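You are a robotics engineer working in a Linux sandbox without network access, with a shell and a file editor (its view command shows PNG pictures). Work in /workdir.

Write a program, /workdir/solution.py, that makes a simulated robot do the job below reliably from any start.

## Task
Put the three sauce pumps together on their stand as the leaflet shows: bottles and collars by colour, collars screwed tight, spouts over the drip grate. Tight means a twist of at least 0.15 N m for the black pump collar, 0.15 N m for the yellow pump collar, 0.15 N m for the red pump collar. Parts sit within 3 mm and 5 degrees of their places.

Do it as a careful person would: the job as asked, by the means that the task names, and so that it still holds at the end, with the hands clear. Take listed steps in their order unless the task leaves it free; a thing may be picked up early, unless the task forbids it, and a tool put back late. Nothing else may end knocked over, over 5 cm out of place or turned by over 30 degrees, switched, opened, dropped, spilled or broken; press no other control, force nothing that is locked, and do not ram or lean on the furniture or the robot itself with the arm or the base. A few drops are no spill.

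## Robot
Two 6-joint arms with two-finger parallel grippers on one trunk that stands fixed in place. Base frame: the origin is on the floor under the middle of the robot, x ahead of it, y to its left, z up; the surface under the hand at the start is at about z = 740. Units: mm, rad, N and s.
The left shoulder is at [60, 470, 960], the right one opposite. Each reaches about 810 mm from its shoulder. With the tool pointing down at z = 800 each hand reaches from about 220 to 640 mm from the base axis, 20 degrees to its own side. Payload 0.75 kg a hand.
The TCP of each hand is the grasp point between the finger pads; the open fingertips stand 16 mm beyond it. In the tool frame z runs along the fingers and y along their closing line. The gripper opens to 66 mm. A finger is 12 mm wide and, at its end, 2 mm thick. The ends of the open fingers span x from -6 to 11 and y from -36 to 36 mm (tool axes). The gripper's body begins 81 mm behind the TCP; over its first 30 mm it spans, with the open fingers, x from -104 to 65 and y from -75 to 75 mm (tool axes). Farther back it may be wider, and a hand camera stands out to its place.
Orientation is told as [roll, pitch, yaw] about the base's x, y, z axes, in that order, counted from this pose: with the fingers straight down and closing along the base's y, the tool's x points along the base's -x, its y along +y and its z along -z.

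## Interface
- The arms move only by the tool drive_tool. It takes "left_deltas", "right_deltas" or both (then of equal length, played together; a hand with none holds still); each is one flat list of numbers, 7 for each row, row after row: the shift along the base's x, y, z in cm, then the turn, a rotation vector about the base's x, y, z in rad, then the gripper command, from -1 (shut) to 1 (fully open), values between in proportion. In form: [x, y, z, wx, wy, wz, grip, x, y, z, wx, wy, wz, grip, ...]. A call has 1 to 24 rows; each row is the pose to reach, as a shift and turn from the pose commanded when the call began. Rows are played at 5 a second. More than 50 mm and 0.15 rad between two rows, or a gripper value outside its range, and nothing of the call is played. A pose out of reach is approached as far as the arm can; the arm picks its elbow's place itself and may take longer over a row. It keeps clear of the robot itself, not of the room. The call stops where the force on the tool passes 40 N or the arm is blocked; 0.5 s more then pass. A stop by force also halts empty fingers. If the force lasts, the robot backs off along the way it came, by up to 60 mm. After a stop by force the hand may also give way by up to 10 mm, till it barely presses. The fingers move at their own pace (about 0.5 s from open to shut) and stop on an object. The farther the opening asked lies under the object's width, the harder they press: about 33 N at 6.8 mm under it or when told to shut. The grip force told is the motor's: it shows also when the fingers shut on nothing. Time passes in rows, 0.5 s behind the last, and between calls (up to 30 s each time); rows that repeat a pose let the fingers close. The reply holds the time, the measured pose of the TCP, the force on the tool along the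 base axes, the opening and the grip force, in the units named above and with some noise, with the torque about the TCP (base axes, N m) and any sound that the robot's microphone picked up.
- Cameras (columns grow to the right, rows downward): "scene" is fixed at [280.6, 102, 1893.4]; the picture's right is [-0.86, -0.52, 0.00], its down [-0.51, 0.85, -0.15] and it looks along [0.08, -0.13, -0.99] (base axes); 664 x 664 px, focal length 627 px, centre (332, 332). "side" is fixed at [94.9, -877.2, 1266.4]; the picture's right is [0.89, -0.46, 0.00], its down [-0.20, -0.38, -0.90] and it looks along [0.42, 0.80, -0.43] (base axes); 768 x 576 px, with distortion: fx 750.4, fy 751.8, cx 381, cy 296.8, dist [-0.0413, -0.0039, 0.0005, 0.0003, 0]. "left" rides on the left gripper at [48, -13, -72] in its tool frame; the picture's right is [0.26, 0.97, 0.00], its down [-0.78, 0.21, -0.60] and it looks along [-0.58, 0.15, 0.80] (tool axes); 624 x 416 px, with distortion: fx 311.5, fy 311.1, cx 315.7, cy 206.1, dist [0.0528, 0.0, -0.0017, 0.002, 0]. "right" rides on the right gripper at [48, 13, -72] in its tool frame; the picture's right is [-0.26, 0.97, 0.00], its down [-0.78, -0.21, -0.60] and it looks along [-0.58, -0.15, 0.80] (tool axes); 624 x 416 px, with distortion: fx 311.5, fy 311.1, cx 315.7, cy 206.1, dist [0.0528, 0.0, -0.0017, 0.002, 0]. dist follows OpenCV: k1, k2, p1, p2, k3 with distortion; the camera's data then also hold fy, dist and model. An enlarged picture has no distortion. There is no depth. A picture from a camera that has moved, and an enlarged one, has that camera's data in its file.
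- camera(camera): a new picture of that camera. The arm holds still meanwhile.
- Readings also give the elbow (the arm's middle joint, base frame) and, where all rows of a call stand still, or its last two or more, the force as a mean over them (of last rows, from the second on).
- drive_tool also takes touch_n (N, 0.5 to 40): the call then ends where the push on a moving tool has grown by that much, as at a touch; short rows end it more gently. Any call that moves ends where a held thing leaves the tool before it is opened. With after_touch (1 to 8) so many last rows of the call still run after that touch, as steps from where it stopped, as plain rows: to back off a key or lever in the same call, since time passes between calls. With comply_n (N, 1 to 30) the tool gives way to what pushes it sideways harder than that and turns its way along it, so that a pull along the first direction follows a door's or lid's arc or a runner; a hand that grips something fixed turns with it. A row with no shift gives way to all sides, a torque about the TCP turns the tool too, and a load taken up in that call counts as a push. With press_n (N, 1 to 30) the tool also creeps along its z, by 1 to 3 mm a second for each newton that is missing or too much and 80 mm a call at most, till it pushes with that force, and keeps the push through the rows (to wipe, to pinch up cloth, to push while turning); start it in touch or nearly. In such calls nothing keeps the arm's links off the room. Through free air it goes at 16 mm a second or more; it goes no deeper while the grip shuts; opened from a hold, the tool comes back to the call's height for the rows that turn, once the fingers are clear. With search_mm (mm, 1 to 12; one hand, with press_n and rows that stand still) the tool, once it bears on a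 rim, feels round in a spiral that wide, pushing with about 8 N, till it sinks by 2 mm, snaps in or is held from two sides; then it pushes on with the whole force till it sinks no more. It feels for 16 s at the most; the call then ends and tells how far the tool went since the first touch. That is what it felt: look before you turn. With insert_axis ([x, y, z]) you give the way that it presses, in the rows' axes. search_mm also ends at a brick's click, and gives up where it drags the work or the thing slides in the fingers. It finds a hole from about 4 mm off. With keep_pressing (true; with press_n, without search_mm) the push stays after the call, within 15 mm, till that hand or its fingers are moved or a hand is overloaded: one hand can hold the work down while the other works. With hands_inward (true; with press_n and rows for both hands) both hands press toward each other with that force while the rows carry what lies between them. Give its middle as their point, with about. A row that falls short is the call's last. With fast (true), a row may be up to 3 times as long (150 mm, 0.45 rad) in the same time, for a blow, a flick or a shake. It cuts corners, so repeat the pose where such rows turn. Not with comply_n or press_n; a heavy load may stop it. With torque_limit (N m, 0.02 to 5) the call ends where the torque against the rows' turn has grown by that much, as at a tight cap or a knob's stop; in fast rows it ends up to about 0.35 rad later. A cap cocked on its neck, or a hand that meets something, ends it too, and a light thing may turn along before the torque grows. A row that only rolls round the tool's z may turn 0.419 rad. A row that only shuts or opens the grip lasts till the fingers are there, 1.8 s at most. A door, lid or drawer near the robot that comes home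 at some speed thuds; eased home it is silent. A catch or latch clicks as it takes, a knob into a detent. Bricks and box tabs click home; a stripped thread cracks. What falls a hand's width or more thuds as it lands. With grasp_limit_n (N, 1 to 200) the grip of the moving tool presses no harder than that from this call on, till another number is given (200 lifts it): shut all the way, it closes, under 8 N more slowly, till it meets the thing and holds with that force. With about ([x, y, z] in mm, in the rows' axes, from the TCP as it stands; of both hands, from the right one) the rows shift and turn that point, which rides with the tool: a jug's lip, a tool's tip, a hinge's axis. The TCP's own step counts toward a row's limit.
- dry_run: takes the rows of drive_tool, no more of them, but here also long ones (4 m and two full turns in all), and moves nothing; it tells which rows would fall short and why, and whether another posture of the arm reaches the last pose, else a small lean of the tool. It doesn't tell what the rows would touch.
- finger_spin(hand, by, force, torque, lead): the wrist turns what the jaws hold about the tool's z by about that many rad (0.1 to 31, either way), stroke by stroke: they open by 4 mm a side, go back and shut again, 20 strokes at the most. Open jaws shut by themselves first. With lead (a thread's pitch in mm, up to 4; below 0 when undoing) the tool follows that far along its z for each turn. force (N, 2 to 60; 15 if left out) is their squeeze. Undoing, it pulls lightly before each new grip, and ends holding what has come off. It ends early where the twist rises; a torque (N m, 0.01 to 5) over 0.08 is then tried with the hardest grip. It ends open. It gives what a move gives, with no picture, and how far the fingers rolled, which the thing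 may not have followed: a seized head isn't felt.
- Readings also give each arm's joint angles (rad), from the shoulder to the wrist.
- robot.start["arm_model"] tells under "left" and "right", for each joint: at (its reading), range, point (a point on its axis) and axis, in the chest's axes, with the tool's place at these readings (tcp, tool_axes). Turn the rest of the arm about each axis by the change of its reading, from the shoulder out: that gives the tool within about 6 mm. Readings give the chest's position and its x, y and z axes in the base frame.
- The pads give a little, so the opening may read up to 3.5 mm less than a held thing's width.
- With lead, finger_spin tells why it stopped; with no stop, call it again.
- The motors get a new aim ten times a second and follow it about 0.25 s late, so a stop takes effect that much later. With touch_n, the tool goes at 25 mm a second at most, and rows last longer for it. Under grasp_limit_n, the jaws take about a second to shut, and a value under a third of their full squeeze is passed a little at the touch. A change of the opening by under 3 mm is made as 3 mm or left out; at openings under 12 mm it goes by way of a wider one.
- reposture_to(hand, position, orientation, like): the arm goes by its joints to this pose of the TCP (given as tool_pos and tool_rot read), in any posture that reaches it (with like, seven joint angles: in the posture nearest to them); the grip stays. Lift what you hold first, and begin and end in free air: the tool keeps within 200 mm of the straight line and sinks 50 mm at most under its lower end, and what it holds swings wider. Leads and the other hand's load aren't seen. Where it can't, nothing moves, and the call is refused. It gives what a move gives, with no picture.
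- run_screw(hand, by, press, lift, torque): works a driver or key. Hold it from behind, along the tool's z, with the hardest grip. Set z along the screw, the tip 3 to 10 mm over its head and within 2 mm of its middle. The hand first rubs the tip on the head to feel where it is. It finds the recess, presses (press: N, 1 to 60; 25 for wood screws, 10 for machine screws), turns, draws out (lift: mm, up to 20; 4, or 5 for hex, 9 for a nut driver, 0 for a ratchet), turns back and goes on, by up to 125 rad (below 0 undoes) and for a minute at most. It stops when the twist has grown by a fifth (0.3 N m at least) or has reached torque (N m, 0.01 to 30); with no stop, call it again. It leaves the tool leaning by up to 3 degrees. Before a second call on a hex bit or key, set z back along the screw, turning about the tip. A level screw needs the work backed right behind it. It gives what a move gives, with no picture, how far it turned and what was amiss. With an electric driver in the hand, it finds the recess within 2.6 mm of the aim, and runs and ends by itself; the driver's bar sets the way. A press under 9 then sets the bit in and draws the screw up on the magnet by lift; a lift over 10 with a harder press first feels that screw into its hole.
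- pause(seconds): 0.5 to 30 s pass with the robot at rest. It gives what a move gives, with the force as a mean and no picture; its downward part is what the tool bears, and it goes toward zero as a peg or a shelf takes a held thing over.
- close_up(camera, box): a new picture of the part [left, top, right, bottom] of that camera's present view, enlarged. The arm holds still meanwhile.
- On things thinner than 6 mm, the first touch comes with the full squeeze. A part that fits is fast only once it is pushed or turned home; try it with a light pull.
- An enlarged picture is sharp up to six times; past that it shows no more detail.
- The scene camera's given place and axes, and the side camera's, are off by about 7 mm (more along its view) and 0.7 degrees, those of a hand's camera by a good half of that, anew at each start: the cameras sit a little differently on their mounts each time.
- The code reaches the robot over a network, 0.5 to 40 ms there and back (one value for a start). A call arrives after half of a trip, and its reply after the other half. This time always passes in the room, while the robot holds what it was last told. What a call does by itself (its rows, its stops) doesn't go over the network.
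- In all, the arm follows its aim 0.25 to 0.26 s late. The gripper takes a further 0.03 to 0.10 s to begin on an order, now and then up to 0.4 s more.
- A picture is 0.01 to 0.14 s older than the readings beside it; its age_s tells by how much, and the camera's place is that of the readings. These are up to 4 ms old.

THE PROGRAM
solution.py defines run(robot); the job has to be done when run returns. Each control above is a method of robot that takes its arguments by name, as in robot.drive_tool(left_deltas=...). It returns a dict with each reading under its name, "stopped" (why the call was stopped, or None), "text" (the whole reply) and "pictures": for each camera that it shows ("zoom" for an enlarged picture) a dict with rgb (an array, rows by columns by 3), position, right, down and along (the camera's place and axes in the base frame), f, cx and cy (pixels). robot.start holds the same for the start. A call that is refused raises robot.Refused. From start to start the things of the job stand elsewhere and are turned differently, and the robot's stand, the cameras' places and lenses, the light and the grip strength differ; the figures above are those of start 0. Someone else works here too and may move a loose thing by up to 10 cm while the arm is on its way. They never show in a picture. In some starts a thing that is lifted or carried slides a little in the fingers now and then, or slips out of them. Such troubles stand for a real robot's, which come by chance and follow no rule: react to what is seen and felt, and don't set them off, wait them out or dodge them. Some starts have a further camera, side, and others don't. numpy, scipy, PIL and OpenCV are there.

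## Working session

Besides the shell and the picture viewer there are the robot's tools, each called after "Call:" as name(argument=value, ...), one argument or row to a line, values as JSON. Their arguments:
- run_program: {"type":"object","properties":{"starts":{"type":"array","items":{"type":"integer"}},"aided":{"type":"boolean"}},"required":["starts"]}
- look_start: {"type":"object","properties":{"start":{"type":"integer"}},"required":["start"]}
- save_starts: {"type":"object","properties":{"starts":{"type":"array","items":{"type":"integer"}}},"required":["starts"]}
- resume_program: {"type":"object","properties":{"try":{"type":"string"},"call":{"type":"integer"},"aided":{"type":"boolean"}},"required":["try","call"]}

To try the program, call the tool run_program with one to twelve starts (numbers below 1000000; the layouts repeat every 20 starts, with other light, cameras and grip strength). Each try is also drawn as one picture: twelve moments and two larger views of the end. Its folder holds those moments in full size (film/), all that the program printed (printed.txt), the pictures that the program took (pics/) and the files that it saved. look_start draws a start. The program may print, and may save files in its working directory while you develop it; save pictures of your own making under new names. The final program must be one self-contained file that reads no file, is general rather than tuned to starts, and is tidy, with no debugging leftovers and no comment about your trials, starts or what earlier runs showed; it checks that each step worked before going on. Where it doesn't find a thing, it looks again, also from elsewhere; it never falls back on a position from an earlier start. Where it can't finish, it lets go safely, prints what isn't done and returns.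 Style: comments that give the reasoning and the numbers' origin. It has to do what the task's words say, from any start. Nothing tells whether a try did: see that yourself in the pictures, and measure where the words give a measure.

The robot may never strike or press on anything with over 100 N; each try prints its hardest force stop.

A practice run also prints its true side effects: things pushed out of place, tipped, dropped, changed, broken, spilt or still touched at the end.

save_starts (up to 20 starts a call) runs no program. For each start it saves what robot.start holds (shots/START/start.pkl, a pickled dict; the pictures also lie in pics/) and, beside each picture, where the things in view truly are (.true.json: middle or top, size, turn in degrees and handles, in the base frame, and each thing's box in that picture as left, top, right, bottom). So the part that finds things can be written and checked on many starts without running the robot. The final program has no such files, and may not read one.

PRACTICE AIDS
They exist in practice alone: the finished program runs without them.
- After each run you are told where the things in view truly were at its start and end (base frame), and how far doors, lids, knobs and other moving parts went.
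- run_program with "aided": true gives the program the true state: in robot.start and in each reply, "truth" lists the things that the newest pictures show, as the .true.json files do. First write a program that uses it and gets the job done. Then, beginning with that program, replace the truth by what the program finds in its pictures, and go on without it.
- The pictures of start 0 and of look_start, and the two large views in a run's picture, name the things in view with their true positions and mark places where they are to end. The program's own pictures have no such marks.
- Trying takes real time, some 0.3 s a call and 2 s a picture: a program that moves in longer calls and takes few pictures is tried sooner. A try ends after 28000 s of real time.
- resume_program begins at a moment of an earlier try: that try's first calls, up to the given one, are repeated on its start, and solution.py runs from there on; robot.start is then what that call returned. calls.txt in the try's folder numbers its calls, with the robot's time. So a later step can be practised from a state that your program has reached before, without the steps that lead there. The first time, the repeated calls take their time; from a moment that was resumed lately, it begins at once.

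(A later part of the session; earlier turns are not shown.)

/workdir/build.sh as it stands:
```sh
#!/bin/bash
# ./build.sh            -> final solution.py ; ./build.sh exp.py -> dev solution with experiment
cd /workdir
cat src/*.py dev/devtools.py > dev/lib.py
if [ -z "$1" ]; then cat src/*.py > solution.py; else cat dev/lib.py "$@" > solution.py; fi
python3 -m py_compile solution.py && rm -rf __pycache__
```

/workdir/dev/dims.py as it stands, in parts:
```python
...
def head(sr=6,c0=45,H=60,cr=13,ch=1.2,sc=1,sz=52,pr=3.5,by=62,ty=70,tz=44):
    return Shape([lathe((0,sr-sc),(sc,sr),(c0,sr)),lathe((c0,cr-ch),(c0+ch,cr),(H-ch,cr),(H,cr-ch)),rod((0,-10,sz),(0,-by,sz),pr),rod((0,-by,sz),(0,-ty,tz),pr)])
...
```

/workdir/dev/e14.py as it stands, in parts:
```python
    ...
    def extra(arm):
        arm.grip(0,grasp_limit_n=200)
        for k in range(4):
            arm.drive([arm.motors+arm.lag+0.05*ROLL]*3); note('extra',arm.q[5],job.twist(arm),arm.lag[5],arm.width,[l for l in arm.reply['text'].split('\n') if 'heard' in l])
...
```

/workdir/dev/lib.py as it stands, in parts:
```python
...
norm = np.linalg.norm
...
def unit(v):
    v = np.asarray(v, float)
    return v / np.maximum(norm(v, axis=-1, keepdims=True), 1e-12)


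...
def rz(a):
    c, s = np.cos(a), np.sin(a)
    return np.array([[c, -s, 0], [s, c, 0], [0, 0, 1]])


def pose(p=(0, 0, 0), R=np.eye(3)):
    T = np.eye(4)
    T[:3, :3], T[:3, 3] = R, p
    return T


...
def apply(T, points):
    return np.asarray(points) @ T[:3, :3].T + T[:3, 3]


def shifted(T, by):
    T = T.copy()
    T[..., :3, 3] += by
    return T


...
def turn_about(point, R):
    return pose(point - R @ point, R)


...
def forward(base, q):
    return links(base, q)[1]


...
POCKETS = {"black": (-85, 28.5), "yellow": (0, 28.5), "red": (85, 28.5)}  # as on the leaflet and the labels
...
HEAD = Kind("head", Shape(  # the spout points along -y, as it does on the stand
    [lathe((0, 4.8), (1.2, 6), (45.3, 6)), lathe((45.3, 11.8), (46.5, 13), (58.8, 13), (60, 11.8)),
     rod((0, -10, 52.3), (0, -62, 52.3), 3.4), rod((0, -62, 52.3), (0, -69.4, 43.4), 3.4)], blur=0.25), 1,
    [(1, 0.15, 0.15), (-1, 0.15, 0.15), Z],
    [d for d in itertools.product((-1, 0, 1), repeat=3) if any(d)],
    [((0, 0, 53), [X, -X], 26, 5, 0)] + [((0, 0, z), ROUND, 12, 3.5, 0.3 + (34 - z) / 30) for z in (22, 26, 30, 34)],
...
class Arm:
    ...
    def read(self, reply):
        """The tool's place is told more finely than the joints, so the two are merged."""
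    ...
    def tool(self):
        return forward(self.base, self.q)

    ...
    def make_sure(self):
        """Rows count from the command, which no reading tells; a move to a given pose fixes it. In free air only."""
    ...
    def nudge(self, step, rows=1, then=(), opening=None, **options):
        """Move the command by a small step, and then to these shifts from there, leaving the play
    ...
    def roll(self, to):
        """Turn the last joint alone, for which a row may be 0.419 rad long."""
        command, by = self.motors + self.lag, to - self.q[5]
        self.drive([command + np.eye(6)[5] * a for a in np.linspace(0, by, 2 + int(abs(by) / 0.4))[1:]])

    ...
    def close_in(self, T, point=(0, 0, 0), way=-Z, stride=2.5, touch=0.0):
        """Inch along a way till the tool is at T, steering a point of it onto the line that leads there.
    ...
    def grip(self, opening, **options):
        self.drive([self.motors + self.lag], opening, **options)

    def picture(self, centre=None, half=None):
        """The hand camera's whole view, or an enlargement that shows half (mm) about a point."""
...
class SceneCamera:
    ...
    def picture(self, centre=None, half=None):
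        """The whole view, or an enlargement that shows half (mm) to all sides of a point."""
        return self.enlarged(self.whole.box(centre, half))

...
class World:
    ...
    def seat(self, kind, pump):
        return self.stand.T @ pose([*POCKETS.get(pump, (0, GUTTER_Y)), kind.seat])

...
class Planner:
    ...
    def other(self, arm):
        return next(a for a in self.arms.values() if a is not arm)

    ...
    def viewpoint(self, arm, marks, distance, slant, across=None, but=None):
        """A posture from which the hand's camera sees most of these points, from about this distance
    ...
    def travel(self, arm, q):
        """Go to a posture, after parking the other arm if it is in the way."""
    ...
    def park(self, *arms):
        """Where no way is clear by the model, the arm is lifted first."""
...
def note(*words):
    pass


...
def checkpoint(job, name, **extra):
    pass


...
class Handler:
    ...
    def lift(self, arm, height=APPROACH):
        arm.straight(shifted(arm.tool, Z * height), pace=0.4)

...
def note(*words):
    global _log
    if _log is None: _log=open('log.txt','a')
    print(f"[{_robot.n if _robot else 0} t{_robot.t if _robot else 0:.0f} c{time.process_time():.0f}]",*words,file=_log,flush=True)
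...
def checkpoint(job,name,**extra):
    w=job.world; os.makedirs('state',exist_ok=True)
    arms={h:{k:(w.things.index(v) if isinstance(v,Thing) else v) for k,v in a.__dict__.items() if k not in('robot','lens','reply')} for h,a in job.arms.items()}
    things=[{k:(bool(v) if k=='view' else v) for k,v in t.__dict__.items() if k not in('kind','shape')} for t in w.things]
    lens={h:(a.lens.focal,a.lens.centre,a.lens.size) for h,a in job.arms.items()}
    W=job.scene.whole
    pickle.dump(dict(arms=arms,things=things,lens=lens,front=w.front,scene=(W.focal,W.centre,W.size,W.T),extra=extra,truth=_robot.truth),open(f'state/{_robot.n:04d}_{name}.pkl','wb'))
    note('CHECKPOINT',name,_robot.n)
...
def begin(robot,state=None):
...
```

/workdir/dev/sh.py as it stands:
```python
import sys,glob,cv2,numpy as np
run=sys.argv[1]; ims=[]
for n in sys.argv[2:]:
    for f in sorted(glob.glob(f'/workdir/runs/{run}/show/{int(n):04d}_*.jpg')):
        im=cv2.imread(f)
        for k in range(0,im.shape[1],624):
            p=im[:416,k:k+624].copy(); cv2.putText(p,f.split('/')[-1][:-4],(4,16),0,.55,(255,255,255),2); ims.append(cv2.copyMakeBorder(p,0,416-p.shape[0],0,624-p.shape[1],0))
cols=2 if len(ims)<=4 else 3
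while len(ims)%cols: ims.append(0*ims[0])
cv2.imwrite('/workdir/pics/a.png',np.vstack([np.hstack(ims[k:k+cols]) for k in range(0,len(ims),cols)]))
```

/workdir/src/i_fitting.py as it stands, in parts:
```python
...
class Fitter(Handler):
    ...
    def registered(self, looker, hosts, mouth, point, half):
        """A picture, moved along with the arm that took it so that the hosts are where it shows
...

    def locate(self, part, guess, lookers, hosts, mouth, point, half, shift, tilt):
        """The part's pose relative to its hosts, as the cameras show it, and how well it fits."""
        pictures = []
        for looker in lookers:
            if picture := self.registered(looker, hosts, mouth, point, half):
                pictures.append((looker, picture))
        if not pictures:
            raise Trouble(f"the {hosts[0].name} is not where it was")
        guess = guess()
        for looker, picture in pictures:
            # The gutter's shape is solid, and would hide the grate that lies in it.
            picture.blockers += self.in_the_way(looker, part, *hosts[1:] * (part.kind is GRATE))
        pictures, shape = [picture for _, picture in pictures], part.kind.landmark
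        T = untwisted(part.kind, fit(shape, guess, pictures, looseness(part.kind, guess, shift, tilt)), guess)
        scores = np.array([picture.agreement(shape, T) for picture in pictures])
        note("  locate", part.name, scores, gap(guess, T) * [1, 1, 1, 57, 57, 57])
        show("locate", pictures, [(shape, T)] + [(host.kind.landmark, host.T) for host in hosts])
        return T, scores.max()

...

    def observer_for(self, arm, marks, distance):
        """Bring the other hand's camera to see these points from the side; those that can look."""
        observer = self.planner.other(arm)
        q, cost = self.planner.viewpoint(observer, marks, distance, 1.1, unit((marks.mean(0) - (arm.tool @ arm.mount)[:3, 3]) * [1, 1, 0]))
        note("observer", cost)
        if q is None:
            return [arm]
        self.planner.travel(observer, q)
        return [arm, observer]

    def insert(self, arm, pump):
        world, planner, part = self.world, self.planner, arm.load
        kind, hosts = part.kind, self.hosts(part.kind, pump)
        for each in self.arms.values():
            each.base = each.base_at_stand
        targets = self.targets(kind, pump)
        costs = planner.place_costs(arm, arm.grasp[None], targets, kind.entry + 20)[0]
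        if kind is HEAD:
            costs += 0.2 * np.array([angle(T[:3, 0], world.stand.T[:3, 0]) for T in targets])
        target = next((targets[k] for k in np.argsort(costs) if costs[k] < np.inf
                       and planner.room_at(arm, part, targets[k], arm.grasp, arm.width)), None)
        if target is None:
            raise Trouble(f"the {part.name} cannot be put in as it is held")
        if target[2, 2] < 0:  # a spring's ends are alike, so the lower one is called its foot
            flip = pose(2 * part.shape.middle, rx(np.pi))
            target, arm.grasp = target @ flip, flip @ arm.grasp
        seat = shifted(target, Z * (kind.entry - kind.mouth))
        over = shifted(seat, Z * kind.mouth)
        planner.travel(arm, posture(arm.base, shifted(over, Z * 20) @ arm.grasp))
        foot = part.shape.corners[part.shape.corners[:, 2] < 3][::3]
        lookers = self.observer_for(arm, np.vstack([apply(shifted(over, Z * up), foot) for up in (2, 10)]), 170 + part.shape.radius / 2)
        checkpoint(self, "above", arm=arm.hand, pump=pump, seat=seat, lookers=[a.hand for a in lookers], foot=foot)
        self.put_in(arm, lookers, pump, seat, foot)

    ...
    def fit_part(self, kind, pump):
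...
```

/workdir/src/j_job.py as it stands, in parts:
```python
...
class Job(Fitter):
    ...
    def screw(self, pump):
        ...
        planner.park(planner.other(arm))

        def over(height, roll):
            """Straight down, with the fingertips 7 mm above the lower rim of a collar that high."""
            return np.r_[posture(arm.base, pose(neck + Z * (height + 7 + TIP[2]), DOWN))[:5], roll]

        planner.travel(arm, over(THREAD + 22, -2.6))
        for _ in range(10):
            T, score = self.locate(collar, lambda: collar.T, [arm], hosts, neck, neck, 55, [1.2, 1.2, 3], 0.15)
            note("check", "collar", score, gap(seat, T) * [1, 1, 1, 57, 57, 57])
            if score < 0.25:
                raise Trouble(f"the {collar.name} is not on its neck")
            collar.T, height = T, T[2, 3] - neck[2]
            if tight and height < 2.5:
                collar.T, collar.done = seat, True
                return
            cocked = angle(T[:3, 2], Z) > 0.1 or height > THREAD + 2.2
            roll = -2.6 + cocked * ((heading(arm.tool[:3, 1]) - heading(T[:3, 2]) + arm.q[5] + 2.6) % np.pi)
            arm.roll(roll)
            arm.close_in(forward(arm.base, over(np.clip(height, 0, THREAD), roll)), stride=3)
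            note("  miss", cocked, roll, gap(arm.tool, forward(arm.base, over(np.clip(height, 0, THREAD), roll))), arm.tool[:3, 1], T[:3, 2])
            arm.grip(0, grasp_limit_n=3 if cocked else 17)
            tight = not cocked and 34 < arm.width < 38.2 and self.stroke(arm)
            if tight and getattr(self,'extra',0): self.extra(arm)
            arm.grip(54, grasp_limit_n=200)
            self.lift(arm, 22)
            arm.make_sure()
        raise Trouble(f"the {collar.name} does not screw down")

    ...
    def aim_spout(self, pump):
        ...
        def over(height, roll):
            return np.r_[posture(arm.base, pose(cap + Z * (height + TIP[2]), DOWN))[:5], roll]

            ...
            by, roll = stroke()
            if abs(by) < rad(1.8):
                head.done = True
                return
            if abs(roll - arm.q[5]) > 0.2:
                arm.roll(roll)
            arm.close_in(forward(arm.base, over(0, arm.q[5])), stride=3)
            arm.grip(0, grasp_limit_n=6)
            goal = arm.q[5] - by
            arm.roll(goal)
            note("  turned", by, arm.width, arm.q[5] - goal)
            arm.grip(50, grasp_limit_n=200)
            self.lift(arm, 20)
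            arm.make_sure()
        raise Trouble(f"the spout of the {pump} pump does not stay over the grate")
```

Call:
resume_program(
  try="038_start5",
  call=754,
  aided=true,
)

```text
start 5: the program ran to its end; ended at 1229 s after 255 calls; force stops 0; side effects: pumps head2 is still touched; picture: runs/041_start5/film.png
truly, at the start (base frame, mm): sauce stand middle [497.0, -22.0, 757.0], turned -91.0 degrees; black sauce bottle middle [651.0, 333.0, 795.0], turned -136.0 degrees; pump barrel middle [605.0, -419.0, 758.0], turned 22.0 degrees; pump spring middle [336.0, -131.0, 751.0], turned 105.0 degrees; pump head middle [494.0, -397.0, 775.0], turned -168.0 degrees; yellow sauce bottle middle [609.0, 223.0, 799.0], turned 4.0 degrees; pump barrel middle [644.0, -335.0, 749.0], turned -2.0 degrees; pump spring middle [502.0, -185.0, 759.0], turned 91.0 degrees; pump head middle [397.0, -405.0, 757.0], turned -82.0 degrees; red sauce bottle middle [558.0, 398.0, 799.0], turned -89.0 degrees; pump barrel middle [641.0, -255.0, 753.0], turned 103.0 degrees; pump spring middle [444.0, -262.0, 759.0], turned -35.0 degrees; pump head middle [362.0, -183.0, 753.0], turned -116.0 degrees; drip gutter middle [404.0, 311.0, 756.0], turned -89.0 degrees; drip grate middle [337.0, 311.0, 758.0], turned -89.0 degrees; black pump collar middle [478.0, 248.0, 760.0], turned -176.0 degrees
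truly, at the end (base frame, mm): sauce stand middle [375.0, 20.0, 757.0], turned -94.0 degrees; black sauce bottle middle [410.0, 104.0, 797.0], turned -94.0 degrees; pump head middle [494.0, -403.0, 775.0], turned -166.0 degrees; yellow sauce bottle middle [404.0, 19.0, 797.0], turned -5.0 degrees; pump spring middle [400.0, -68.0, 829.0], turned 82.0 degrees; pump head middle [397.0, -413.0, 757.0], turned -81.0 degrees; red sauce bottle middle [399.0, -66.0, 797.0], turned 175.0 degrees; pump barrel middle [399.0, -67.0, 804.0], turned -157.0 degrees; pump head middle [422.0, 73.0, 910.0], turned 27.0 degrees; drip gutter middle [333.0, 22.0, 754.0], turned -94.0 degrees; drip grate middle [334.0, 21.0, 767.0], turned -94.0 degrees; black pump collar middle [410.0, 104.0, 849.0], turned 155.0 degrees; yellow pump collar middle [404.0, 19.0, 849.0], turned -129.0 degrees; red pump collar middle [399.0, -66.0, 849.0], turned 164.0 degrees; bottle board middle [462.0, 306.0, 744.0], turned -90.0 degrees
```

```bash
cd /workdir && grep -v register runs/041_start5/log.txt | cut -c1-420
```

```text
[756 t980 c1]   locate red collar [0.73 0.53] [-2.03 -0.45  3.04  0.72  2.68  0.02]
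[756 t980 c1] sight red collar to seat [  1.94   1.47 -35.14  -0.72  -2.6    0.16] TRUE [([-85.2, 29.1, 109.0], 248.0, 0), ([-1.0, 29.0, 109.0], -35.0, 0), ([86.2, 29.1, 143.0], -82.0, 1)]
[759 t982 c1]   locate red collar [0.66 0.45] [-0.17  0.08 -0.06  0.22  0.27 -0.  ]
[759 t982 c1] sight red collar to seat [  0.01  -0.54 -26.6   -0.74  -1.32   0.14] TRUE [([-85.2, 29.1, 109.0], 248.0, 0), ([-1.0, 29.0, 109.0], -35.0, 0), ([84.0, 30.9, 134.0], -82.0, 2)]
[771 t991 c1]   down 7.664538340215472 [(-0.0, 0.5, 12.6, -1), (-0.8, 0.7, 12.0, 0), (-0.3, 0.0, 9.6, 0), (-0.2, 0.0, 8.5, 0), (-0.2, 0.3, 6.3, 0), (0.0, -0.5, 5.9, 0), (-0.1, 0.0, 1.9, 0), (0.0, -0.4, 1.2, 0), (0.0, -0.4, -0.3, 0), (0.1, -0.8, -0.5, 0), (0.3, -1.4, -2.3, 1), (0.2, -1.1, -2.1, 3), (0.5, -0.5, -1.8, 4)]
[771 t991 c1]   rub 7.664538340215472 [-0.38  0.62 -4.34]
[772 t996 c1]   rub 7.473517105794599 [-0.18  1.16 -4.33]
[774 t1001 c1]   rub 0.5335106320460454 [ 0.14  0.21 -0.76]
[776 t1001 c1]   locate red collar [0.66 0.47] [-1.67  1.47  2.59  1.89  2.62  0.05]
[776 t1001 c1] sight red collar to seat [ 0.86 -0.83 -7.15 -2.06 -2.61 -0.06] TRUE [([-86.2, 29.1, 109.0], 248.0, 0), ([-1.0, 29.0, 109.0], -35.0, 0), ([84.0, 30.9, 115.0], 272.0, 0)]
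[776 t1001 c1]   depth 6.820061564449588 wanted 9.5
[776 t1001 c1] CHECKPOINT in 776
[781 t1006 c2]   locate red collar [0.57 0.45] [ 0.48 -0.53  6.32  1.14  0.87  0.01]
[781 t1006 c2] check red collar 0.5700496785559392 [ 0.48 -0.53  6.32  1.14  0.87  0.01] TRUE [([-86.2, 29.1, 109.0], 248.0, 0), ([-1.0, 29.0, 109.0], -35.0, 0), ([84.0, 30.9, 115.0], 272.0, 0)]
[781 t1006 c2] CHECKPOINT laid-red 781
[786 t1025 c2]   locate red collar [0.64] [ 0.45  0.64  2.12 -0.66 -3.   -0.02]
[786 t1025 c2] check collar 0.6378252860738275 [  0.93   0.11   8.44   1.9   -1.43 -79.57] TRUE [([-86.2, 29.1, 109.0], 248.0, 0), ([-1.0, 29.0, 109.0], -35.0, 0), ([84.0, 30.9, 115.0], 272.0, 0)]
[793 t1031 c2]   miss True -0.9316907822790159 [-0.77  0.8   0.35 -0.   -0.    0.  ] [-0.98 -0.22  0.  ] [-0.04 -0.01  1.  ]
[797 t1036 c3]   locate red collar [0.59] [-1.1  -1.07 -0.26 -1.78  1.82 -0.08]
[797 t1036 c3] check collar 0.5934080757890458 [ -0.17  -0.96   8.17  -0.85  -1.16 -79.63] TRUE [([-86.2, 29.1, 109.0], 248.0, 0), ([-1.0, 29.0, 109.0], -35.0, 0), ([84.1, 29.9, 115.0], 272.0, 0)]
[805 t1044 c3]   miss False -2.6 [-0.07  0.53  1.91  0.    0.   -0.  ] [ 0.31 -0.95  0.  ] [-0.01  0.02  1.  ]
[807 t1048 c3]    turn False -1.3095041971093297 0.04 0.017853664078598452 36.5 None
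[808 t1050 c3]    turn False -0.004573900399399986 0.07 0.01292605966060556 36.5 None
[809 t1052 c3]    turn False 1.2901759917197508 0.04 0.018180416054997206 36.2 None
[810 t1055 c3]    turn False 2.586208137981535 0.09 0.022132335991262853 36.2 None
[813 t1058 c3]   locate red collar [0.63] [ 0.6   1.37 -2.5   3.05  0.43  0.01]
[813 t1058 c3] check collar 0.6331019630029552 [  0.43   0.42   5.68   1.38   1.32 -79.62] TRUE [([-85.2, 29.1, 109.0], 248.0, 0), ([-1.0, 29.0, 109.0], -35.0, 0), ([84.1, 29.9, 113.0], -23.0, 0)]
[821 t1067 c3]   miss False -2.6 [ 0.12  0.29  0.55  0.    0.   -0.  ] [ 0.32 -0.95  0.  ] [ 0.   -0.03  1.  ]
[823 t1071 c3]    turn False -1.3024559291025624 0.03 0.011839929605079957 36.2 None
[824 t1074 c3]    turn False -0.006609651231465041 0.1 0.015996674740634233 36.2 None
[825 t1076 c3]    turn False 1.2849633963965763 0.12 0.024429430406412767 36.2 None
[826 t1079 c3]    turn False 2.5823254177688915 0.0 0.027053935940851037 36.2 None
[829 t1082 c3]   locate red collar [0.65] [ 0.12  0.33 -2.95  0.37 -1.05 -0.04]
[829 t1082 c3] check collar 0.6535544651415663 [  0.56   0.75   2.73   2.42   0.71 -79.63] TRUE [([-85.2, 29.1, 109.0], 248.0, 0), ([-1.0, 29.0, 109.0], -35.0, 0), ([84.1, 29.9, 110.0], 40.0, 0)]
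[835 t1089 c3]   miss False -2.6 [-0.55  2.14  1.8   0.   -0.    0.  ] [ 0.31 -0.95  0.  ] [-0.02 -0.04  1.  ]
[837 t1094 c3]    turn False -1.299210438867893 0.08 0.01055995236090057 36.2 None
[838 t1096 c3]    turn False -0.1956118138917712 -0.22 0.0 36.2 stopped in row 10 (right hand): the torque grew by the amount asked; the commanded pose is now the measured one
[839 t1098 c3]    turn True -0.14125595066047364 0.42 0.04564413676870244 36.2 None
[841 t1100 c3] extra -0.09715171778673566 0.58 0.05153990389496445 35.8 []
[842 t1101 c3] extra -0.044861031779127376 0.49 0.04924921788735617 36.2 []
[843 t1102 c3] extra 0.009433545469983744 0.51 0.04495464063824505 36.5 []
[844 t1103 c3] extra 0.06117338153518519 0.46 0.043214804573043615 36.5 []
[848 t1107 c3]   locate red collar [0.68] [-0.02 -0.53 -2.61 -3.05  1.22 -0.04]
[848 t1107 c3] check collar 0.6782261744812388 [  0.53   0.22   0.12  -0.98  -0.41 -79.69] TRUE [([-85.2, 29.1, 109.0], 248.0, 0), ([-1.0, 29.0, 109.0], -35.0, 0), ([84.1, 29.9, 109.0], 258.0, 0)]
[848 t1107 c3] CHECKPOINT collar-red 848
[848 t1107 c7] plans [('right', 1.97), ('right', 1.81), None]
[850 t1115 c8] examine head 0 [0.45 0.46 0.47 0.11 0.32 0.12] [-1.95 -0.15 -4.59 -5.89  8.53  0.56]
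[850 t1115 c8]   base [ 3.83 -1.48 -0.61]
[850 t1115 c8] take head right cost 1.76 tool [ 357.76 -209.91  772.02] [ 0.26 -0.17 -0.95] grasp [-10.89   1.92  36.15] 32.0
[853 t1124 c8] examine head 0 [0.47] [-1.37  1.16  1.25 -0.83 -0.37 -0.41]
[853 t1124 c8]   both [-1.1   0.6   0.87 -0.44 -0.72 -0.44]
[853 t1124 c8]   base [ 4.61 -2.18 -0.95]
[859 t1129 c8]   miss [ 0.62 -0.47  0.21  0.   -0.    0.  ]
[860 t1130 c8]   width 10.6 of 12.0
[863 t1139 c9] observer 2.1314044463387343
[864 t1144 c9] CHECKPOINT above 864
[866 t1144 c9]   locate head [0.6] [-2.2   2.28 -3.2  -0.64  1.75 -0.11]
[866 t1144 c9] sight head to seat [  4.79  -2.36 -36.74   0.46  -2.01   0.07] TRUE [([-60.0, 40.9, 165.0], 120.0, 2)]
[869 t1145 c9]   locate head [0.68] [-0.05  0.15  0.11 -0.2   0.01 -0.02]
[869 t1145 c9] sight head to seat [  3.3    0.26 -31.74   0.33  -1.23   0.22] TRUE [([-57.1, 42.1, 160.0], 120.0, 2)]
[876 t1151 c9]   down 22.40373641950191 [(-3.3, -0.3, 10.7, 2), (0.6, 1.0, 7.5, 1), (1.3, 0.1, 4.1, -1), (-0.4, 0.9, 2.1, -1), (-0.3, 0.4, 1.4, 0), (-0.0, 0.6, 1.3, 1), (0.1, 0.7, 1.4, 2), (0.2, 0.9, 1.4, 4)]
[878 t1151 c9]   locate head [0.75] [-0.38  0.07  0.18 -0.27 -0.06  0.06]
[878 t1151 c9] sight head to seat [  2.    -0.84 -23.23  -0.02   0.43  -0.17] TRUE [([-58.1, 43.0, 151.0], 121.0, 0)]
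[878 t1151 c9]   depth -2.227985296367706 wanted 21.0
[881 t1152 c10]   locate head [0.67] [0.25 0.88 0.43 0.97 0.08 0.19]
[881 t1152 c10] sight head to seat [  1.04  -1.83 -47.97  -1.85   0.08  -0.45] TRUE [([-58.2, 44.0, 175.0], 121.0, 1)]
[888 t1156 c10]   locate head [0.68] [-0.11 -0.25 -0.12 -0.69  0.09 -0.13]
[888 t1156 c10] sight head to seat [  2.22   1.6  -32.06   0.92  -0.14   0.03] TRUE [([-56.1, 43.2, 160.0], 120.0, 1)]
[892 t1160 c10]   down 22.73157789160564 [(-2.2, -1.6, 11.1, -1), (-0.5, 0.6, 8.2, -1), (-0.2, -0.1, 1.7, 0), (-0.1, 0.0, 1.7, 2), (0.1, 0.5, 1.7, 4)]
[894 t1160 c10]   locate head [0.7] [-0.4  -0.38 -0.01 -0.41 -0.01 -0.02]
[894 t1160 c10] sight head to seat [  2.1    0.02 -23.46   0.44   0.15  -0.26] TRUE [([-57.1, 43.1, 151.0], 121.0, 0)]
[894 t1160 c10]   depth -2.458718579556262 wanted 21.0
[897 t1161 c10]   locate head [0.65] [-0.07  0.8   0.14  0.32 -0.06 -0.08]
[897 t1161 c10] sight head to seat [  2.85  -0.38 -45.15   0.05  -0.08  -0.23] TRUE [([-56.1, 43.2, 173.0], 121.0, 0)]
[905 t1166 c11]   locate head [0.68] [ 0.19 -0.09  0.01 -0.01  0.19  0.03]
[905 t1166 c11] sight head to seat [  1.23   0.74 -31.74   0.05  -0.03  -0.25] TRUE [([-56.2, 44.2, 159.0], 121.0, 0)]
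[911 t1171 c11]   down 22.981942287571883 [(-1.2, -0.7, 10.7, 1), (1.1, -1.4, 6.8, 0), (1.3, -0.9, 2.5, -1), (-0.1, 0.1, 2.8, -1), (-0.3, 0.1, 2.0, 1), (-0.0, 0.3, 2.0, 3), (0.1, 0.5, 2.0, 4)]
[913 t1171 c11]   locate head [0.68] [-0.17 -0.32 -0.04 -0.19  0.   -0.01]
[913 t1171 c11] sight head to seat [  1.98  -0.15 -23.51   0.06   0.37  -0.18] TRUE [([-57.1, 43.1, 151.0], 121.0, 0)]
[913 t1171 c11]   depth -2.5127975310073225 wanted 21.0
[916 t1172 c11]   locate head [0.68] [ 0.04  0.88  0.41  0.2  -0.11  0.02]
[916 t1172 c11] sight head to seat [  2.89   0.4  -44.49  -0.2    0.17  -0.15] TRUE [([-55.1, 42.3, 172.0], 121.0, 0)]
[922 t1176 c11]   locate head [0.7] [ 0.05 -0.03 -0.46  0.03  0.18  0.03]
[922 t1176 c11] sight head to seat [  2.47  -0.86 -33.27  -0.37  -0.48  -0.21] TRUE [([-56.1, 43.2, 160.0], 121.0, 1)]
[931 t1183 c11]   down 22.897246334458146 [(-2.5, 0.9, 12.3, -1), (-0.3, 0.6, 7.3, -2), (0.7, 1.0, 7.0, -2), (1.0, 1.3, 6.9, 0), (-0.1, -0.1, 4.5, 1), (-0.7, 1.1, 2.6, 0), (-0.3, 0.6, 1.9, 0), (-0.3, 0.5, 1.8, 1), (-0.4, 0.7, 1.8, 3), (0.2, 1.3, 1.9, 4)]
[933 t1183 c12]   locate head [0.68] [-0.47 -0.62  0.09 -0.22  0.05 -0.01]
[933 t1183 c12] sight head to seat [  1.9   -0.46 -23.6   -0.04   0.36  -0.4 ] TRUE [([-57.1, 43.1, 151.0], 121.0, 0)]
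[933 t1183 c12]   depth -2.603330468066133 wanted 21.0
[936 t1184 c12]   locate head [0.64] [ 0.8  -1.95 -0.55 -1.36 -0.35  0.08]
[936 t1184 c12] sight head to seat [  1.85   1.77 -45.06   0.9    0.5   -0.24] TRUE [([-56.1, 43.2, 173.0], 121.0, 0)]
[943 t1189 c12]   locate head [0.65] [-0.12  1.3   0.06  1.35  0.53 -0.07]
[943 t1189 c12] sight head to seat [  2.1   -0.59 -33.12  -1.09  -0.66  -0.05] TRUE [([-57.1, 43.1, 160.0], 121.0, 1)]
[950 t1194 c12]   down 22.53854491551124 [(-2.1, 0.6, 12.1, 2), (0.9, -0.3, 5.6, -1), (1.9, -0.8, 3.5, -1), (-0.2, 0.4, 1.5, -1), (-0.3, 0.3, 1.5, -1), (0.1, 0.7, 1.5, 0), (0.2, 0.8, 1.4, 1), (0.3, 1.0, 1.5, 3)]
[952 t1194 c12]   locate head [0.72] [-0.69 -0.13  0.29 -0.01 -0.03 -0.01]
[952 t1194 c12] sight head to seat [  2.05  -0.71 -23.46  -0.34   0.37  -0.08] TRUE [([-57.1, 43.1, 151.0], 121.0, 0)]
[952 t1194 c12]   depth -2.4630350341759595 wanted 21.0
[955 t1196 c13]   locate head [0.65] [ 0.92 -1.26 -0.82 -1.46 -0.46  0.01]
[955 t1196 c13] sight head to seat [  0.77   1.08 -43.82   1.     0.35  -0.21] TRUE [([-57.2, 44.1, 172.0], 121.0, 0)]
[961 t1199 c13]   locate head [0.69] [-0.46  1.18  0.77  1.42  0.54  0.05]
[961 t1199 c13] sight head to seat [  2.62  -0.22 -33.74  -1.29  -0.53  -0.38] TRUE [([-57.1, 43.1, 160.0], 121.0, 1)]
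[968 t1205 c13]   down 22.753040699552002 [(-2.6, 0.2, 12.7, 2), (-0.3, -1.7, 4.9, -3), (0.8, -0.7, 2.9, -2), (1.1, -0.1, 1.6, -2), (1.1, 0.7, 1.8, -1), (0.9, 0.5, 1.9, 0), (0.8, 0.4, 1.8, 2), (0.5, 0.7, 1.8, 3)]
[970 t1205 c13]   locate head [0.73] [ 0.19  0.56  0.27 -0.02  0.07 -0.07]
[970 t1205 c13] sight head to seat [  1.28  -0.92 -23.46   0.01   0.33  -0.1 ] TRUE [([-58.1, 43.0, 151.0], 121.0, 0)]
[970 t1205 c13]   depth -2.465180272206908 wanted 21.0
[973 t1206 c13]   locate head [0.67] [-0.31  1.09  0.53  0.31 -0.08 -0.06]
[973 t1206 c13] sight head to seat [  4.22  -3.56 -45.04  -0.36  -0.05  -0.41] TRUE [([-59.0, 41.0, 172.0], 121.0, 0)]
[978 t1209 c14]   locate head [0.69] [-0.03 -0.21 -0.33 -0.05  0.11  0.04]
[978 t1209 c14] sight head to seat [  1.8    0.79 -32.46   0.2   -0.53  -0.08] TRUE [([-55.2, 44.3, 160.0], 121.0, 1)]
[987 t1216 c14]   down 22.85403882535104 [(-1.8, -0.8, 11.5, -3), (0.9, 0.7, 9.4, -1), (1.1, 0.2, 8.9, -1), (0.3, 0.1, 5.3, 0), (0.1, -0.3, 2.5, 0), (0.1, -0.2, 2.2, -1), (0.3, 0.0, 2.2, 0), (0.4, 0.2, 2.3, 2), (0.7, 0.4, 2.1, 5), (0.5, 0.3, 1.9, 6)]
[989 t1216 c14]   locate head [0.72] [-0.43 -0.53  0.15 -0.24  0.1   0.04]
[989 t1216 c14] sight head to seat [  1.87   0.12 -23.86   0.22   0.26  -0.23] TRUE [([-56.1, 43.2, 151.0], 121.0, 1)]
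[989 t1216 c14]   depth -2.8640477351100344 wanted 21.0
[992 t1218 c14]   locate head [0.67] [ 0.54 -0.58 -1.13 -1.   -0.47  0.07]
[992 t1218 c14] sight head to seat [  2.39  -0.25 -44.09   1.05   0.33  -0.52] TRUE [([-57.1, 43.1, 172.0], 121.0, 0)]
[997 t1220 c14]   locate head [0.69] [-0.25  0.6   0.95  1.07  0.58 -0.12]
[997 t1220 c14] sight head to seat [  1.53  -1.45 -33.8   -1.22  -0.6   -0.06] TRUE [([-57.2, 44.1, 160.0], 121.0, 1)]
[1006 t1227 c15]   down 22.957293628733964 [(-1.5, 1.4, 12.8, 0), (0.6, 0.5, 10.1, -1), (1.1, -0.5, 9.6, -2), (0.4, -0.5, 5.6, -1), (0.4, 0.0, 5.4, -1), (0.5, 0.1, 3.9, 0), (0.3, 0.4, 2.1, 0), (0.5, 0.8, 2.1, 1), (0.4, 1.3, 2.2, 2), (0.5, 1.2, 2.0, 3)]
[1008 t1227 c15]   locate head [0.72] [-0.01 -0.11  0.19 -0.26 -0.04  0.07]
[1008 t1227 c15] sight head to seat [  1.76  -1.05 -23.65   0.35   0.68  -0.65] TRUE [([-58.1, 43.0, 151.0], 121.0, 1)]
[1008 t1227 c15]   depth -2.647656344887764 wanted 21.0
[1009 t1229 c15] Traceback (most recent call last):
  File "solution.py", line 2279, in run
    try: _run(robot)
         ~~~~^^^^^^^
  File "solution.py", line 2275, in _run
    job.fit_part(HEAD,pump); checkpoint(job,f'head-{pump}')
    ~~~~~~~~~~~~^^^^^^^^^^^
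  File "solution.py", line 2041, in fit_part
    self.insert(plan.arm, pump)
    ~~~~~~~~~~~^^^^^^^^^^^^^^^^
  File "solution.py", line 1950, in insert
    self.put_in(arm, lookers, pump, seat, foot)
    ~~~~~~~~~~~^^^^^^^^^^^^^^^^^^^^^^^^^^^^^^^^
  File "solution.py", line 1979, in put_in
    raise Trouble(f"the {part.name} does not go in")
<run_path>.Trouble: the head does not go in
```

```bash
cd /workdir && python3 dev/sh.py 041_start5 869 878 894 1008 && python3 -c "
import cv2
a=cv2.imread('pics/a.png'); print(a.shape)"
```

```text
(832, 1248, 3)
```

View /workdir/pics/a.png

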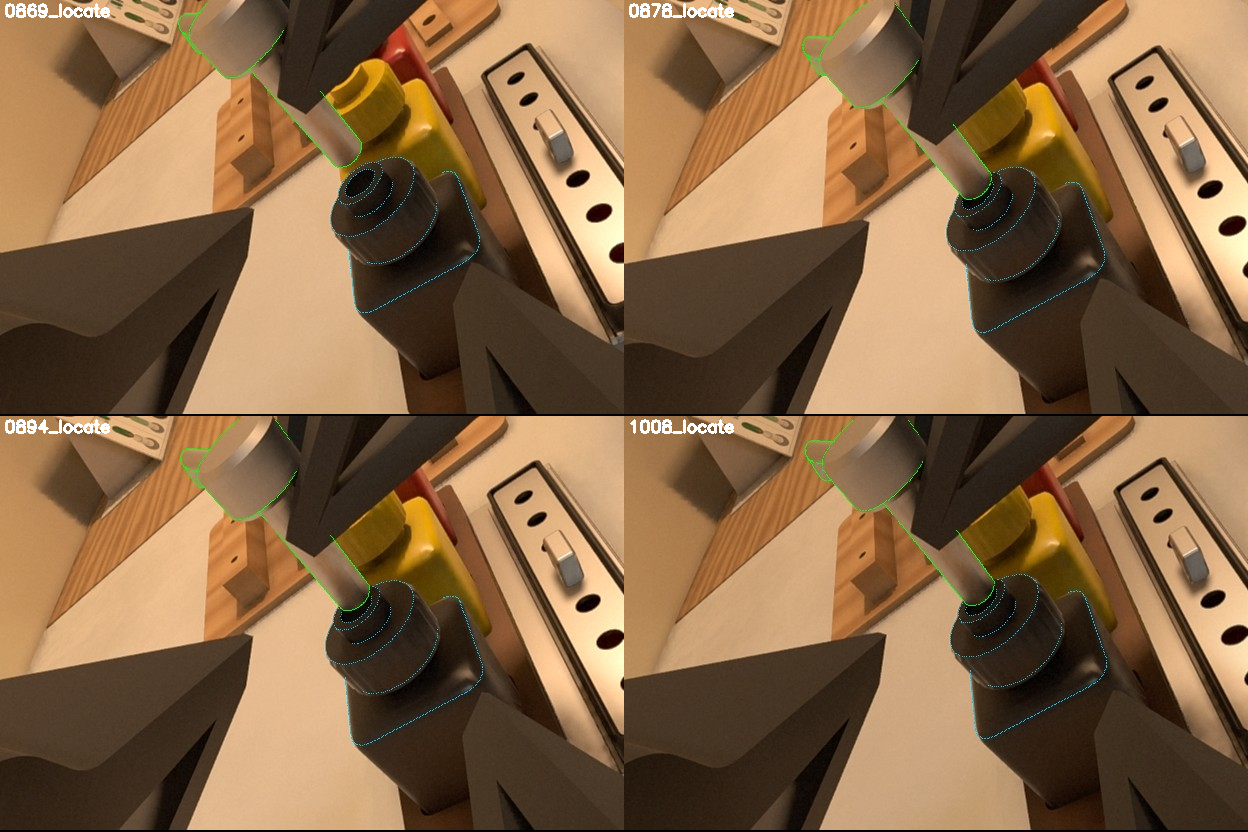

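```bash
cd /workdir && grep register runs/041_start5/log.txt | sed -n '30,42p' | cut -c1-200; python3 dev/sh.py 041_start5 865 868 877 893
```

```text
[894 t1160 c10]   register left black bottle 0.51 [ 0.13 -0.13  0.09] [-0.01  0.03  0.  ]
[894 t1160 c10]   register left black collar 0.53 [-0.3  -0.16  0.01] [ 0. -0.  0.]
[896 t1161 c10]   register right black bottle 0.0 [ 0. -0.  0.] [0. 0. 0.]
[897 t1161 c10]   register left black bottle 0.55 [ 0.41  0.14 -0.05] [-0.01  0.01 -0.  ]
[897 t1161 c10]   register left black collar 0.63 [-0.26  0.13 -0.07] [-0. -0.  0.]
[904 t1166 c10]   register right black bottle 0.0 [ 0. -0.  0.] [0. 0. 0.]
[905 t1166 c11]   register left black bottle 0.54 [ 0.17 -0.22  0.31] [-0.    0.02 -0.  ]
[905 t1166 c11]   register left black collar 0.58 [-0.25  0.12 -0.05] [-0. -0.  0.]
[912 t1171 c11]   register right black bottle 0.0 [ 0. -0.  0.] [0. 0. 0.]
[913 t1171 c11]   register left black bottle 0.49 [ 0.08 -0.16  0.16] [-0.    0.03 -0.  ]
[913 t1171 c11]   register left black collar 0.52 [-0.35 -0.09 -0.  ] [-0. -0.  0.]
[915 t1172 c11]   register right black bottle 0.0 [ 0. -0.  0.] [0. 0. 0.]
[916 t1172 c11]   register left black bottle 0.52 [0.46 0.1  0.01] [-0.    0.02 -0.01]
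```

View /workdir/pics/a.png

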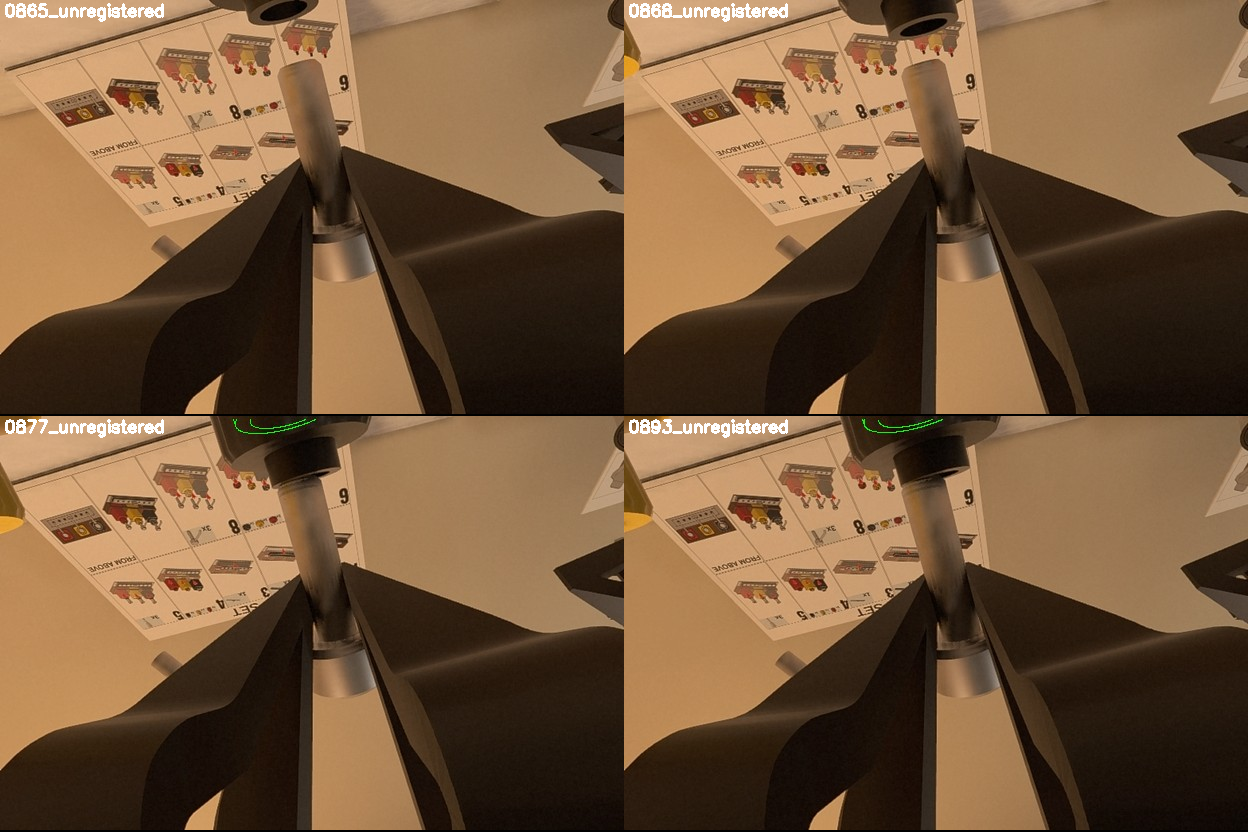

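```bash
cd /workdir
python3 - <<'E'
p='src/i_fitting.py'; s=open(p).read()
s=s.replace('''    def locate(self, part, guess, lookers, hosts, mouth, point, half, shift, tilt):
        """The part's pose relative to its hosts, as the cameras show it, and how well it fits."""
        pictures = []
        for looker in lookers:
            if picture''','''    def locate(self, part, guess, lookers, hosts, mouth, point, half, shift, tilt):
        """The part's pose relative to its hosts, as the cameras show it, and how well it fits.
        lookers are arms, each with the posture to look from (None: as it stands)."""
        pictures = []
        for looker, q in sorted(lookers, key=lambda view: view[1] is not None and norm(view[0].q - view[1])):
            if q is not None and np.abs(looker.q - q).max() > 0.1:
                self.planner.travel(looker, q)
            if picture''')
a=s.index('    def observer_for'); b=s.index('    def insert')
s=s[:a]+'''    def lookers_for(self, arm, hosts, mouth, marks, distance):
        """Two views of these points, as near to a right angle as can be. The holding hand's own is
        one, if it shows the hosts; under a hand that lies level it does not."""
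        observer = self.planner.other(arm)
        lookers, eye = [(arm, None)] * bool(self.registered(arm, hosts, mouth, mouth, 70)), (arm.tool @ arm.mount)[:3, 3]
        for _ in range(2 - len(lookers)):
            q, cost = self.planner.viewpoint(observer, marks, distance, 1.1, unit((mouth - eye) * [1, 1, 0]))
            note("observer", cost)
            if q is not None:
                lookers.append((observer, q))
                eye = (forward(observer.base, q) @ observer.mount)[:3, 3]
        return lookers

'''+s[b:]
s=s.replace('''        lookers = self.observer_for(arm, np.vstack([apply(shifted(over, Z * up), foot) for up in (2, 10)]), 170 + part.shape.radius / 2)
''','''        marks = np.vstack([apply(shifted(over, Z * up), foot) for up in (2, 10)])
        lookers = self.lookers_for(arm, hosts, over[:3, 3], marks, 170 + part.shape.radius / 2)
''')
s=s.replace("lookers=[a.hand for a in lookers]","lookers=[(a.hand, q) for a, q in lookers]")
open(p,'w').write(s)
p='src/j_job.py'; s=open(p).read()
s=s.replace("[arm], hosts","[(arm, None)], hosts").replace("            if tight and getattr(self,'extra',0): self.extra(arm)\n","")
open(p,'w').write(s)
E
cat > dev/e16.py <<'E'
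def _run(robot):
    job,e=begin(robot,'/workdir/runs/041_start5/state/0848_collar-red.pkl'); A=job.arms; robot=job.robot; w=job.world; P=job.planner
    for pump in POCKETS:
        job.fit_part(HEAD,pump); checkpoint(job,f'head-{pump}')
        job.aim_spout(pump); checkpoint(job,f'aimed-{pump}')
    P.park(*A.values())
def run(robot):
    try: _run(robot)
    except Exception as e:
        import traceback; note(traceback.format_exc())
E
./build.sh dev/e16.py
```

```text
(no output)
```

Call:
resume_program(
  try="041_start5",
  call=848,
  aided=true,
)

```text
start 5: the program ran to its end; ended at 1234 s after 89 calls; force stops 0; side effects: none; picture: runs/042_start5/film.png
truly, at the start (base frame, mm): sauce stand middle [497.0, -22.0, 757.0], turned -91.0 degrees; black sauce bottle middle [651.0, 333.0, 795.0], turned -136.0 degrees; pump barrel middle [605.0, -419.0, 758.0], turned 22.0 degrees; pump spring middle [336.0, -131.0, 751.0], turned 105.0 degrees; pump head middle [494.0, -397.0, 775.0], turned -168.0 degrees; yellow sauce bottle middle [609.0, 223.0, 799.0], turned 4.0 degrees; pump barrel middle [644.0, -335.0, 749.0], turned -2.0 degrees; pump spring middle [502.0, -185.0, 759.0], turned 91.0 degrees; pump head middle [397.0, -405.0, 757.0], turned -82.0 degrees; red sauce bottle middle [558.0, 398.0, 799.0], turned -89.0 degrees; pump barrel middle [641.0, -255.0, 753.0], turned 103.0 degrees; pump spring middle [444.0, -262.0, 759.0], turned -35.0 degrees; pump head middle [362.0, -183.0, 753.0], turned -116.0 degrees; drip gutter middle [404.0, 311.0, 756.0], turned -89.0 degrees; drip grate middle [337.0, 311.0, 758.0], turned -89.0 degrees; black pump collar middle [478.0, 248.0, 760.0], turned -176.0 degrees
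truly, at the end (base frame, mm): sauce stand middle [375.0, 20.0, 757.0], turned -94.0 degrees; black sauce bottle middle [409.0, 103.0, 797.0], turned -94.0 degrees; pump head middle [494.0, -401.0, 775.0], turned -166.0 degrees; yellow sauce bottle middle [404.0, 19.0, 797.0], turned -5.0 degrees; pump barrel middle [404.0, 18.0, 804.0], turned 8.0 degrees; pump spring middle [400.0, -68.0, 829.0], turned 82.0 degrees; pump head middle [396.0, -411.0, 757.0], turned -81.0 degrees; red sauce bottle middle [399.0, -66.0, 797.0], turned 175.0 degrees; pump barrel middle [399.0, -67.0, 804.0], turned -157.0 degrees; pump head middle [439.0, 96.0, 868.0], turned 76.0 degrees; drip gutter middle [333.0, 22.0, 754.0], turned -94.0 degrees; drip grate middle [333.0, 21.0, 767.0], turned -94.0 degrees; black pump collar middle [409.0, 103.0, 849.0], turned 155.0 degrees; yellow pump collar middle [404.0, 19.0, 849.0], turned -129.0 degrees; red pump collar middle [399.0, -66.0, 849.0], turned 164.0 degrees; bottle board middle [462.0, 306.0, 744.0], turned -90.0 degrees
```

```bash
cd /workdir && grep -v register runs/042_start5/log.txt | sed -n '9,200p' | cut -c1-300 | tail -42
```

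```text
[860 t1131 c7]   width 10.9 of 12.0
[864 t1141 c7] observer 2.13222097355495
[864 t1141 c8] observer 2.5914652312074966
[864 t1141 c8] CHECKPOINT above 864
[868 t1150 c8]   locate head [0.59 0.68] [-1.85  1.13 -4.87 -2.31  1.26 -0.51]
[868 t1150 c8] sight head to seat [  4.56  -0.8  -35.26   1.92  -1.59   0.57] TRUE [([-60.9, 39.8, 164.0], 120.0, 2)]
[872 t1154 c9]   locate head [0.58 0.65] [-1.81 -1.24  0.07  0.65  0.23  0.29]
[872 t1154 c9] sight head to seat [  3.22   1.05 -27.84   0.21  -1.22   0.02] TRUE [([-58.1, 42.1, 155.0], 120.0, 1)]
[886 t1165 c9]   down 0.4467913876736702 [(-3.2, -1.0, 6.8, 0), (-0.9, 0.3, 5.1, -2), (-0.4, 0.4, 4.2, -1), (-0.2, -0.6, 1.2, -2), (0.4, -0.1, -0.1, -1), (-0.0, 0.3, -2.9, -2), (0.2, 0.3, -4.9, 0), (-0.2, 0.1, -6.6, 0), (-0.1, -0.5, -10.8, 0), (-0.2, -0.4, -11.7, 0), (-0.2, -0.6, -13.7, -1), (0.1, 1
[889 t1168 c9]   locate head [0.54 0.76] [ 0.46 -0.12  0.26  0.62  0.53  0.09]
[889 t1168 c9] sight head to seat [ 0.05  0.69 -0.7  -0.45 -0.51 -0.32] TRUE [([-59.2, 44.0, 130.0], 121.0, 0)]
[889 t1168 c9]   depth 20.297570825322623 wanted 21.0
[889 t1168 c9] CHECKPOINT in 889
[894 t1175 c10]   locate head [0.76 0.64] [-0.47 -0.26  1.01  1.28  1.13 -0.  ]
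[894 t1175 c10] check head 0.757637819981852 [-0.47 -0.26  1.01  1.28  1.13 -0.  ] TRUE [([-59.2, 44.0, 129.0], 121.0, 1)]
[894 t1175 c10] CHECKPOINT head-black 894
[899 t1191 c11]   locate head [0.78] [ 0.02  0.81  1.18 -0.53 -0.62 -0.06]
[899 t1191 c11] check head 0.7769632221981193 [ -0.45   0.55   2.19   0.98  -0.49 119.31] TRUE [([-59.2, 44.0, 129.0], 121.0, 1)]
[908 t1201 c11]   turned -2.0933039151704533 25.3 -0.016039291755228557
[911 t1203 c11]   locate head [0.36] [-1.53 -0.05  0.34 -0.78 -1.1   1.79]
[911 t1203 c11] check head 0.3557137076569474 [ -1.98   0.5    2.53  -0.65  -0.33 121.11] TRUE [([-84.1, -1.9, 128.0], 3.0, 3)]
[921 t1215 c11]   turned -2.124760143408654 25.3 -0.015558357109038301
[924 t1217 c11]   locate head [0.28] [ 3.98  1.75 -0.2  -0.23  0.84 -7.47]
[924 t1217 c11] check head 0.2833274459548475 [  1.99   2.24   2.33   0.09   0.44 113.64] TRUE [([-108.7, 49.5, 128.0], 228.0, 5)]
[934 t1232 c11]   turned -1.9937102438224075 25.3 -0.023532832137661774
[937 t1234 c11]   locate head [0.24] [-1.33 -1.45 -1.65 -0.32 -0.35  2.63]
[937 t1234 c12] check head 0.24274761745283896 [  0.66   0.8    0.68  -0.49   0.54 116.27] TRUE [([-80.3, 58.5, 128.0], 170.0, 3)]
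[937 t1234 c12] Traceback (most recent call last):
  File "solution.py", line 2278, in run
    try: _run(robot)
         ~~~~^^^^^^^
  File "solution.py", line 2275, in _run
    job.aim_spout(pump); checkpoint(job,f'aimed-{pump}')
    ~~~~~~~~~~~~~^^^^^^
  File "solution.py", line 2148, in aim_spout
    raise Trouble(f"the head is not on the {pump} pump")
<run_path>.Trouble: the head is not on the black pump
```

```bash
cd /workdir && python3 - <<'E'
p='src/j_job.py'; s=open(p).read()
s=s.replace('''            goal = arm.q[5] - by
            arm.roll(goal)
            note("  turned", by, arm.width, arm.q[5] - goal)
''','''            start = arm.q[5]
            arm.roll(start - by)
            head.T = turn_about(cap, rz(start - arm.q[5])) @ head.T
            note("  turned", by, arm.width, start - arm.q[5])
''')
open(p,'w').write(s)
E
cat > dev/e16.py <<'E'
def _run(robot):
    job,e=begin(robot,'/workdir/runs/042_start5/state/0894_head-black.pkl'); A=job.arms; robot=job.robot; w=job.world; P=job.planner
    job.aim_spout('black'); checkpoint(job,'aimed-black')
    arm=A['left']; seat=w.seat(HEAD,'black'); top=seat[:3,3]+Z*60
    def tell(tag):
        arm.picture(top,70); note('check','head',tag,'tipz %.1f'%(arm.tool[2,3]-16-top[2]),arm.pressing,arm.reply['left_wrist_force'],[l for l in arm.reply['text'].split('\n') if 'heard' in l])
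    arm.grip(8)
    arm.close_in(pose(top+Z*(16-3),arm.tool[:3,:3]),stride=2,touch=6); tell('touch')
    for k in range(3):
        arm.nudge(np.r_[0,0,-4,0,0,0],rows=3); tell('push')
    job.lift(arm,30); arm.make_sure(); tell('lifted')
    robot.pause(seconds=5); tell('waited')
    for pump in ('yellow','red'):
        job.fit_part(HEAD,pump); checkpoint(job,f'head-{pump}')
        job.aim_spout(pump); checkpoint(job,f'aimed-{pump}')
    P.park(*A.values())
def run(robot):
    try: _run(robot)
    except Exception as e:
        import traceback; note(traceback.format_exc())
E
./build.sh dev/e16.py
```

```text
(no output)
```

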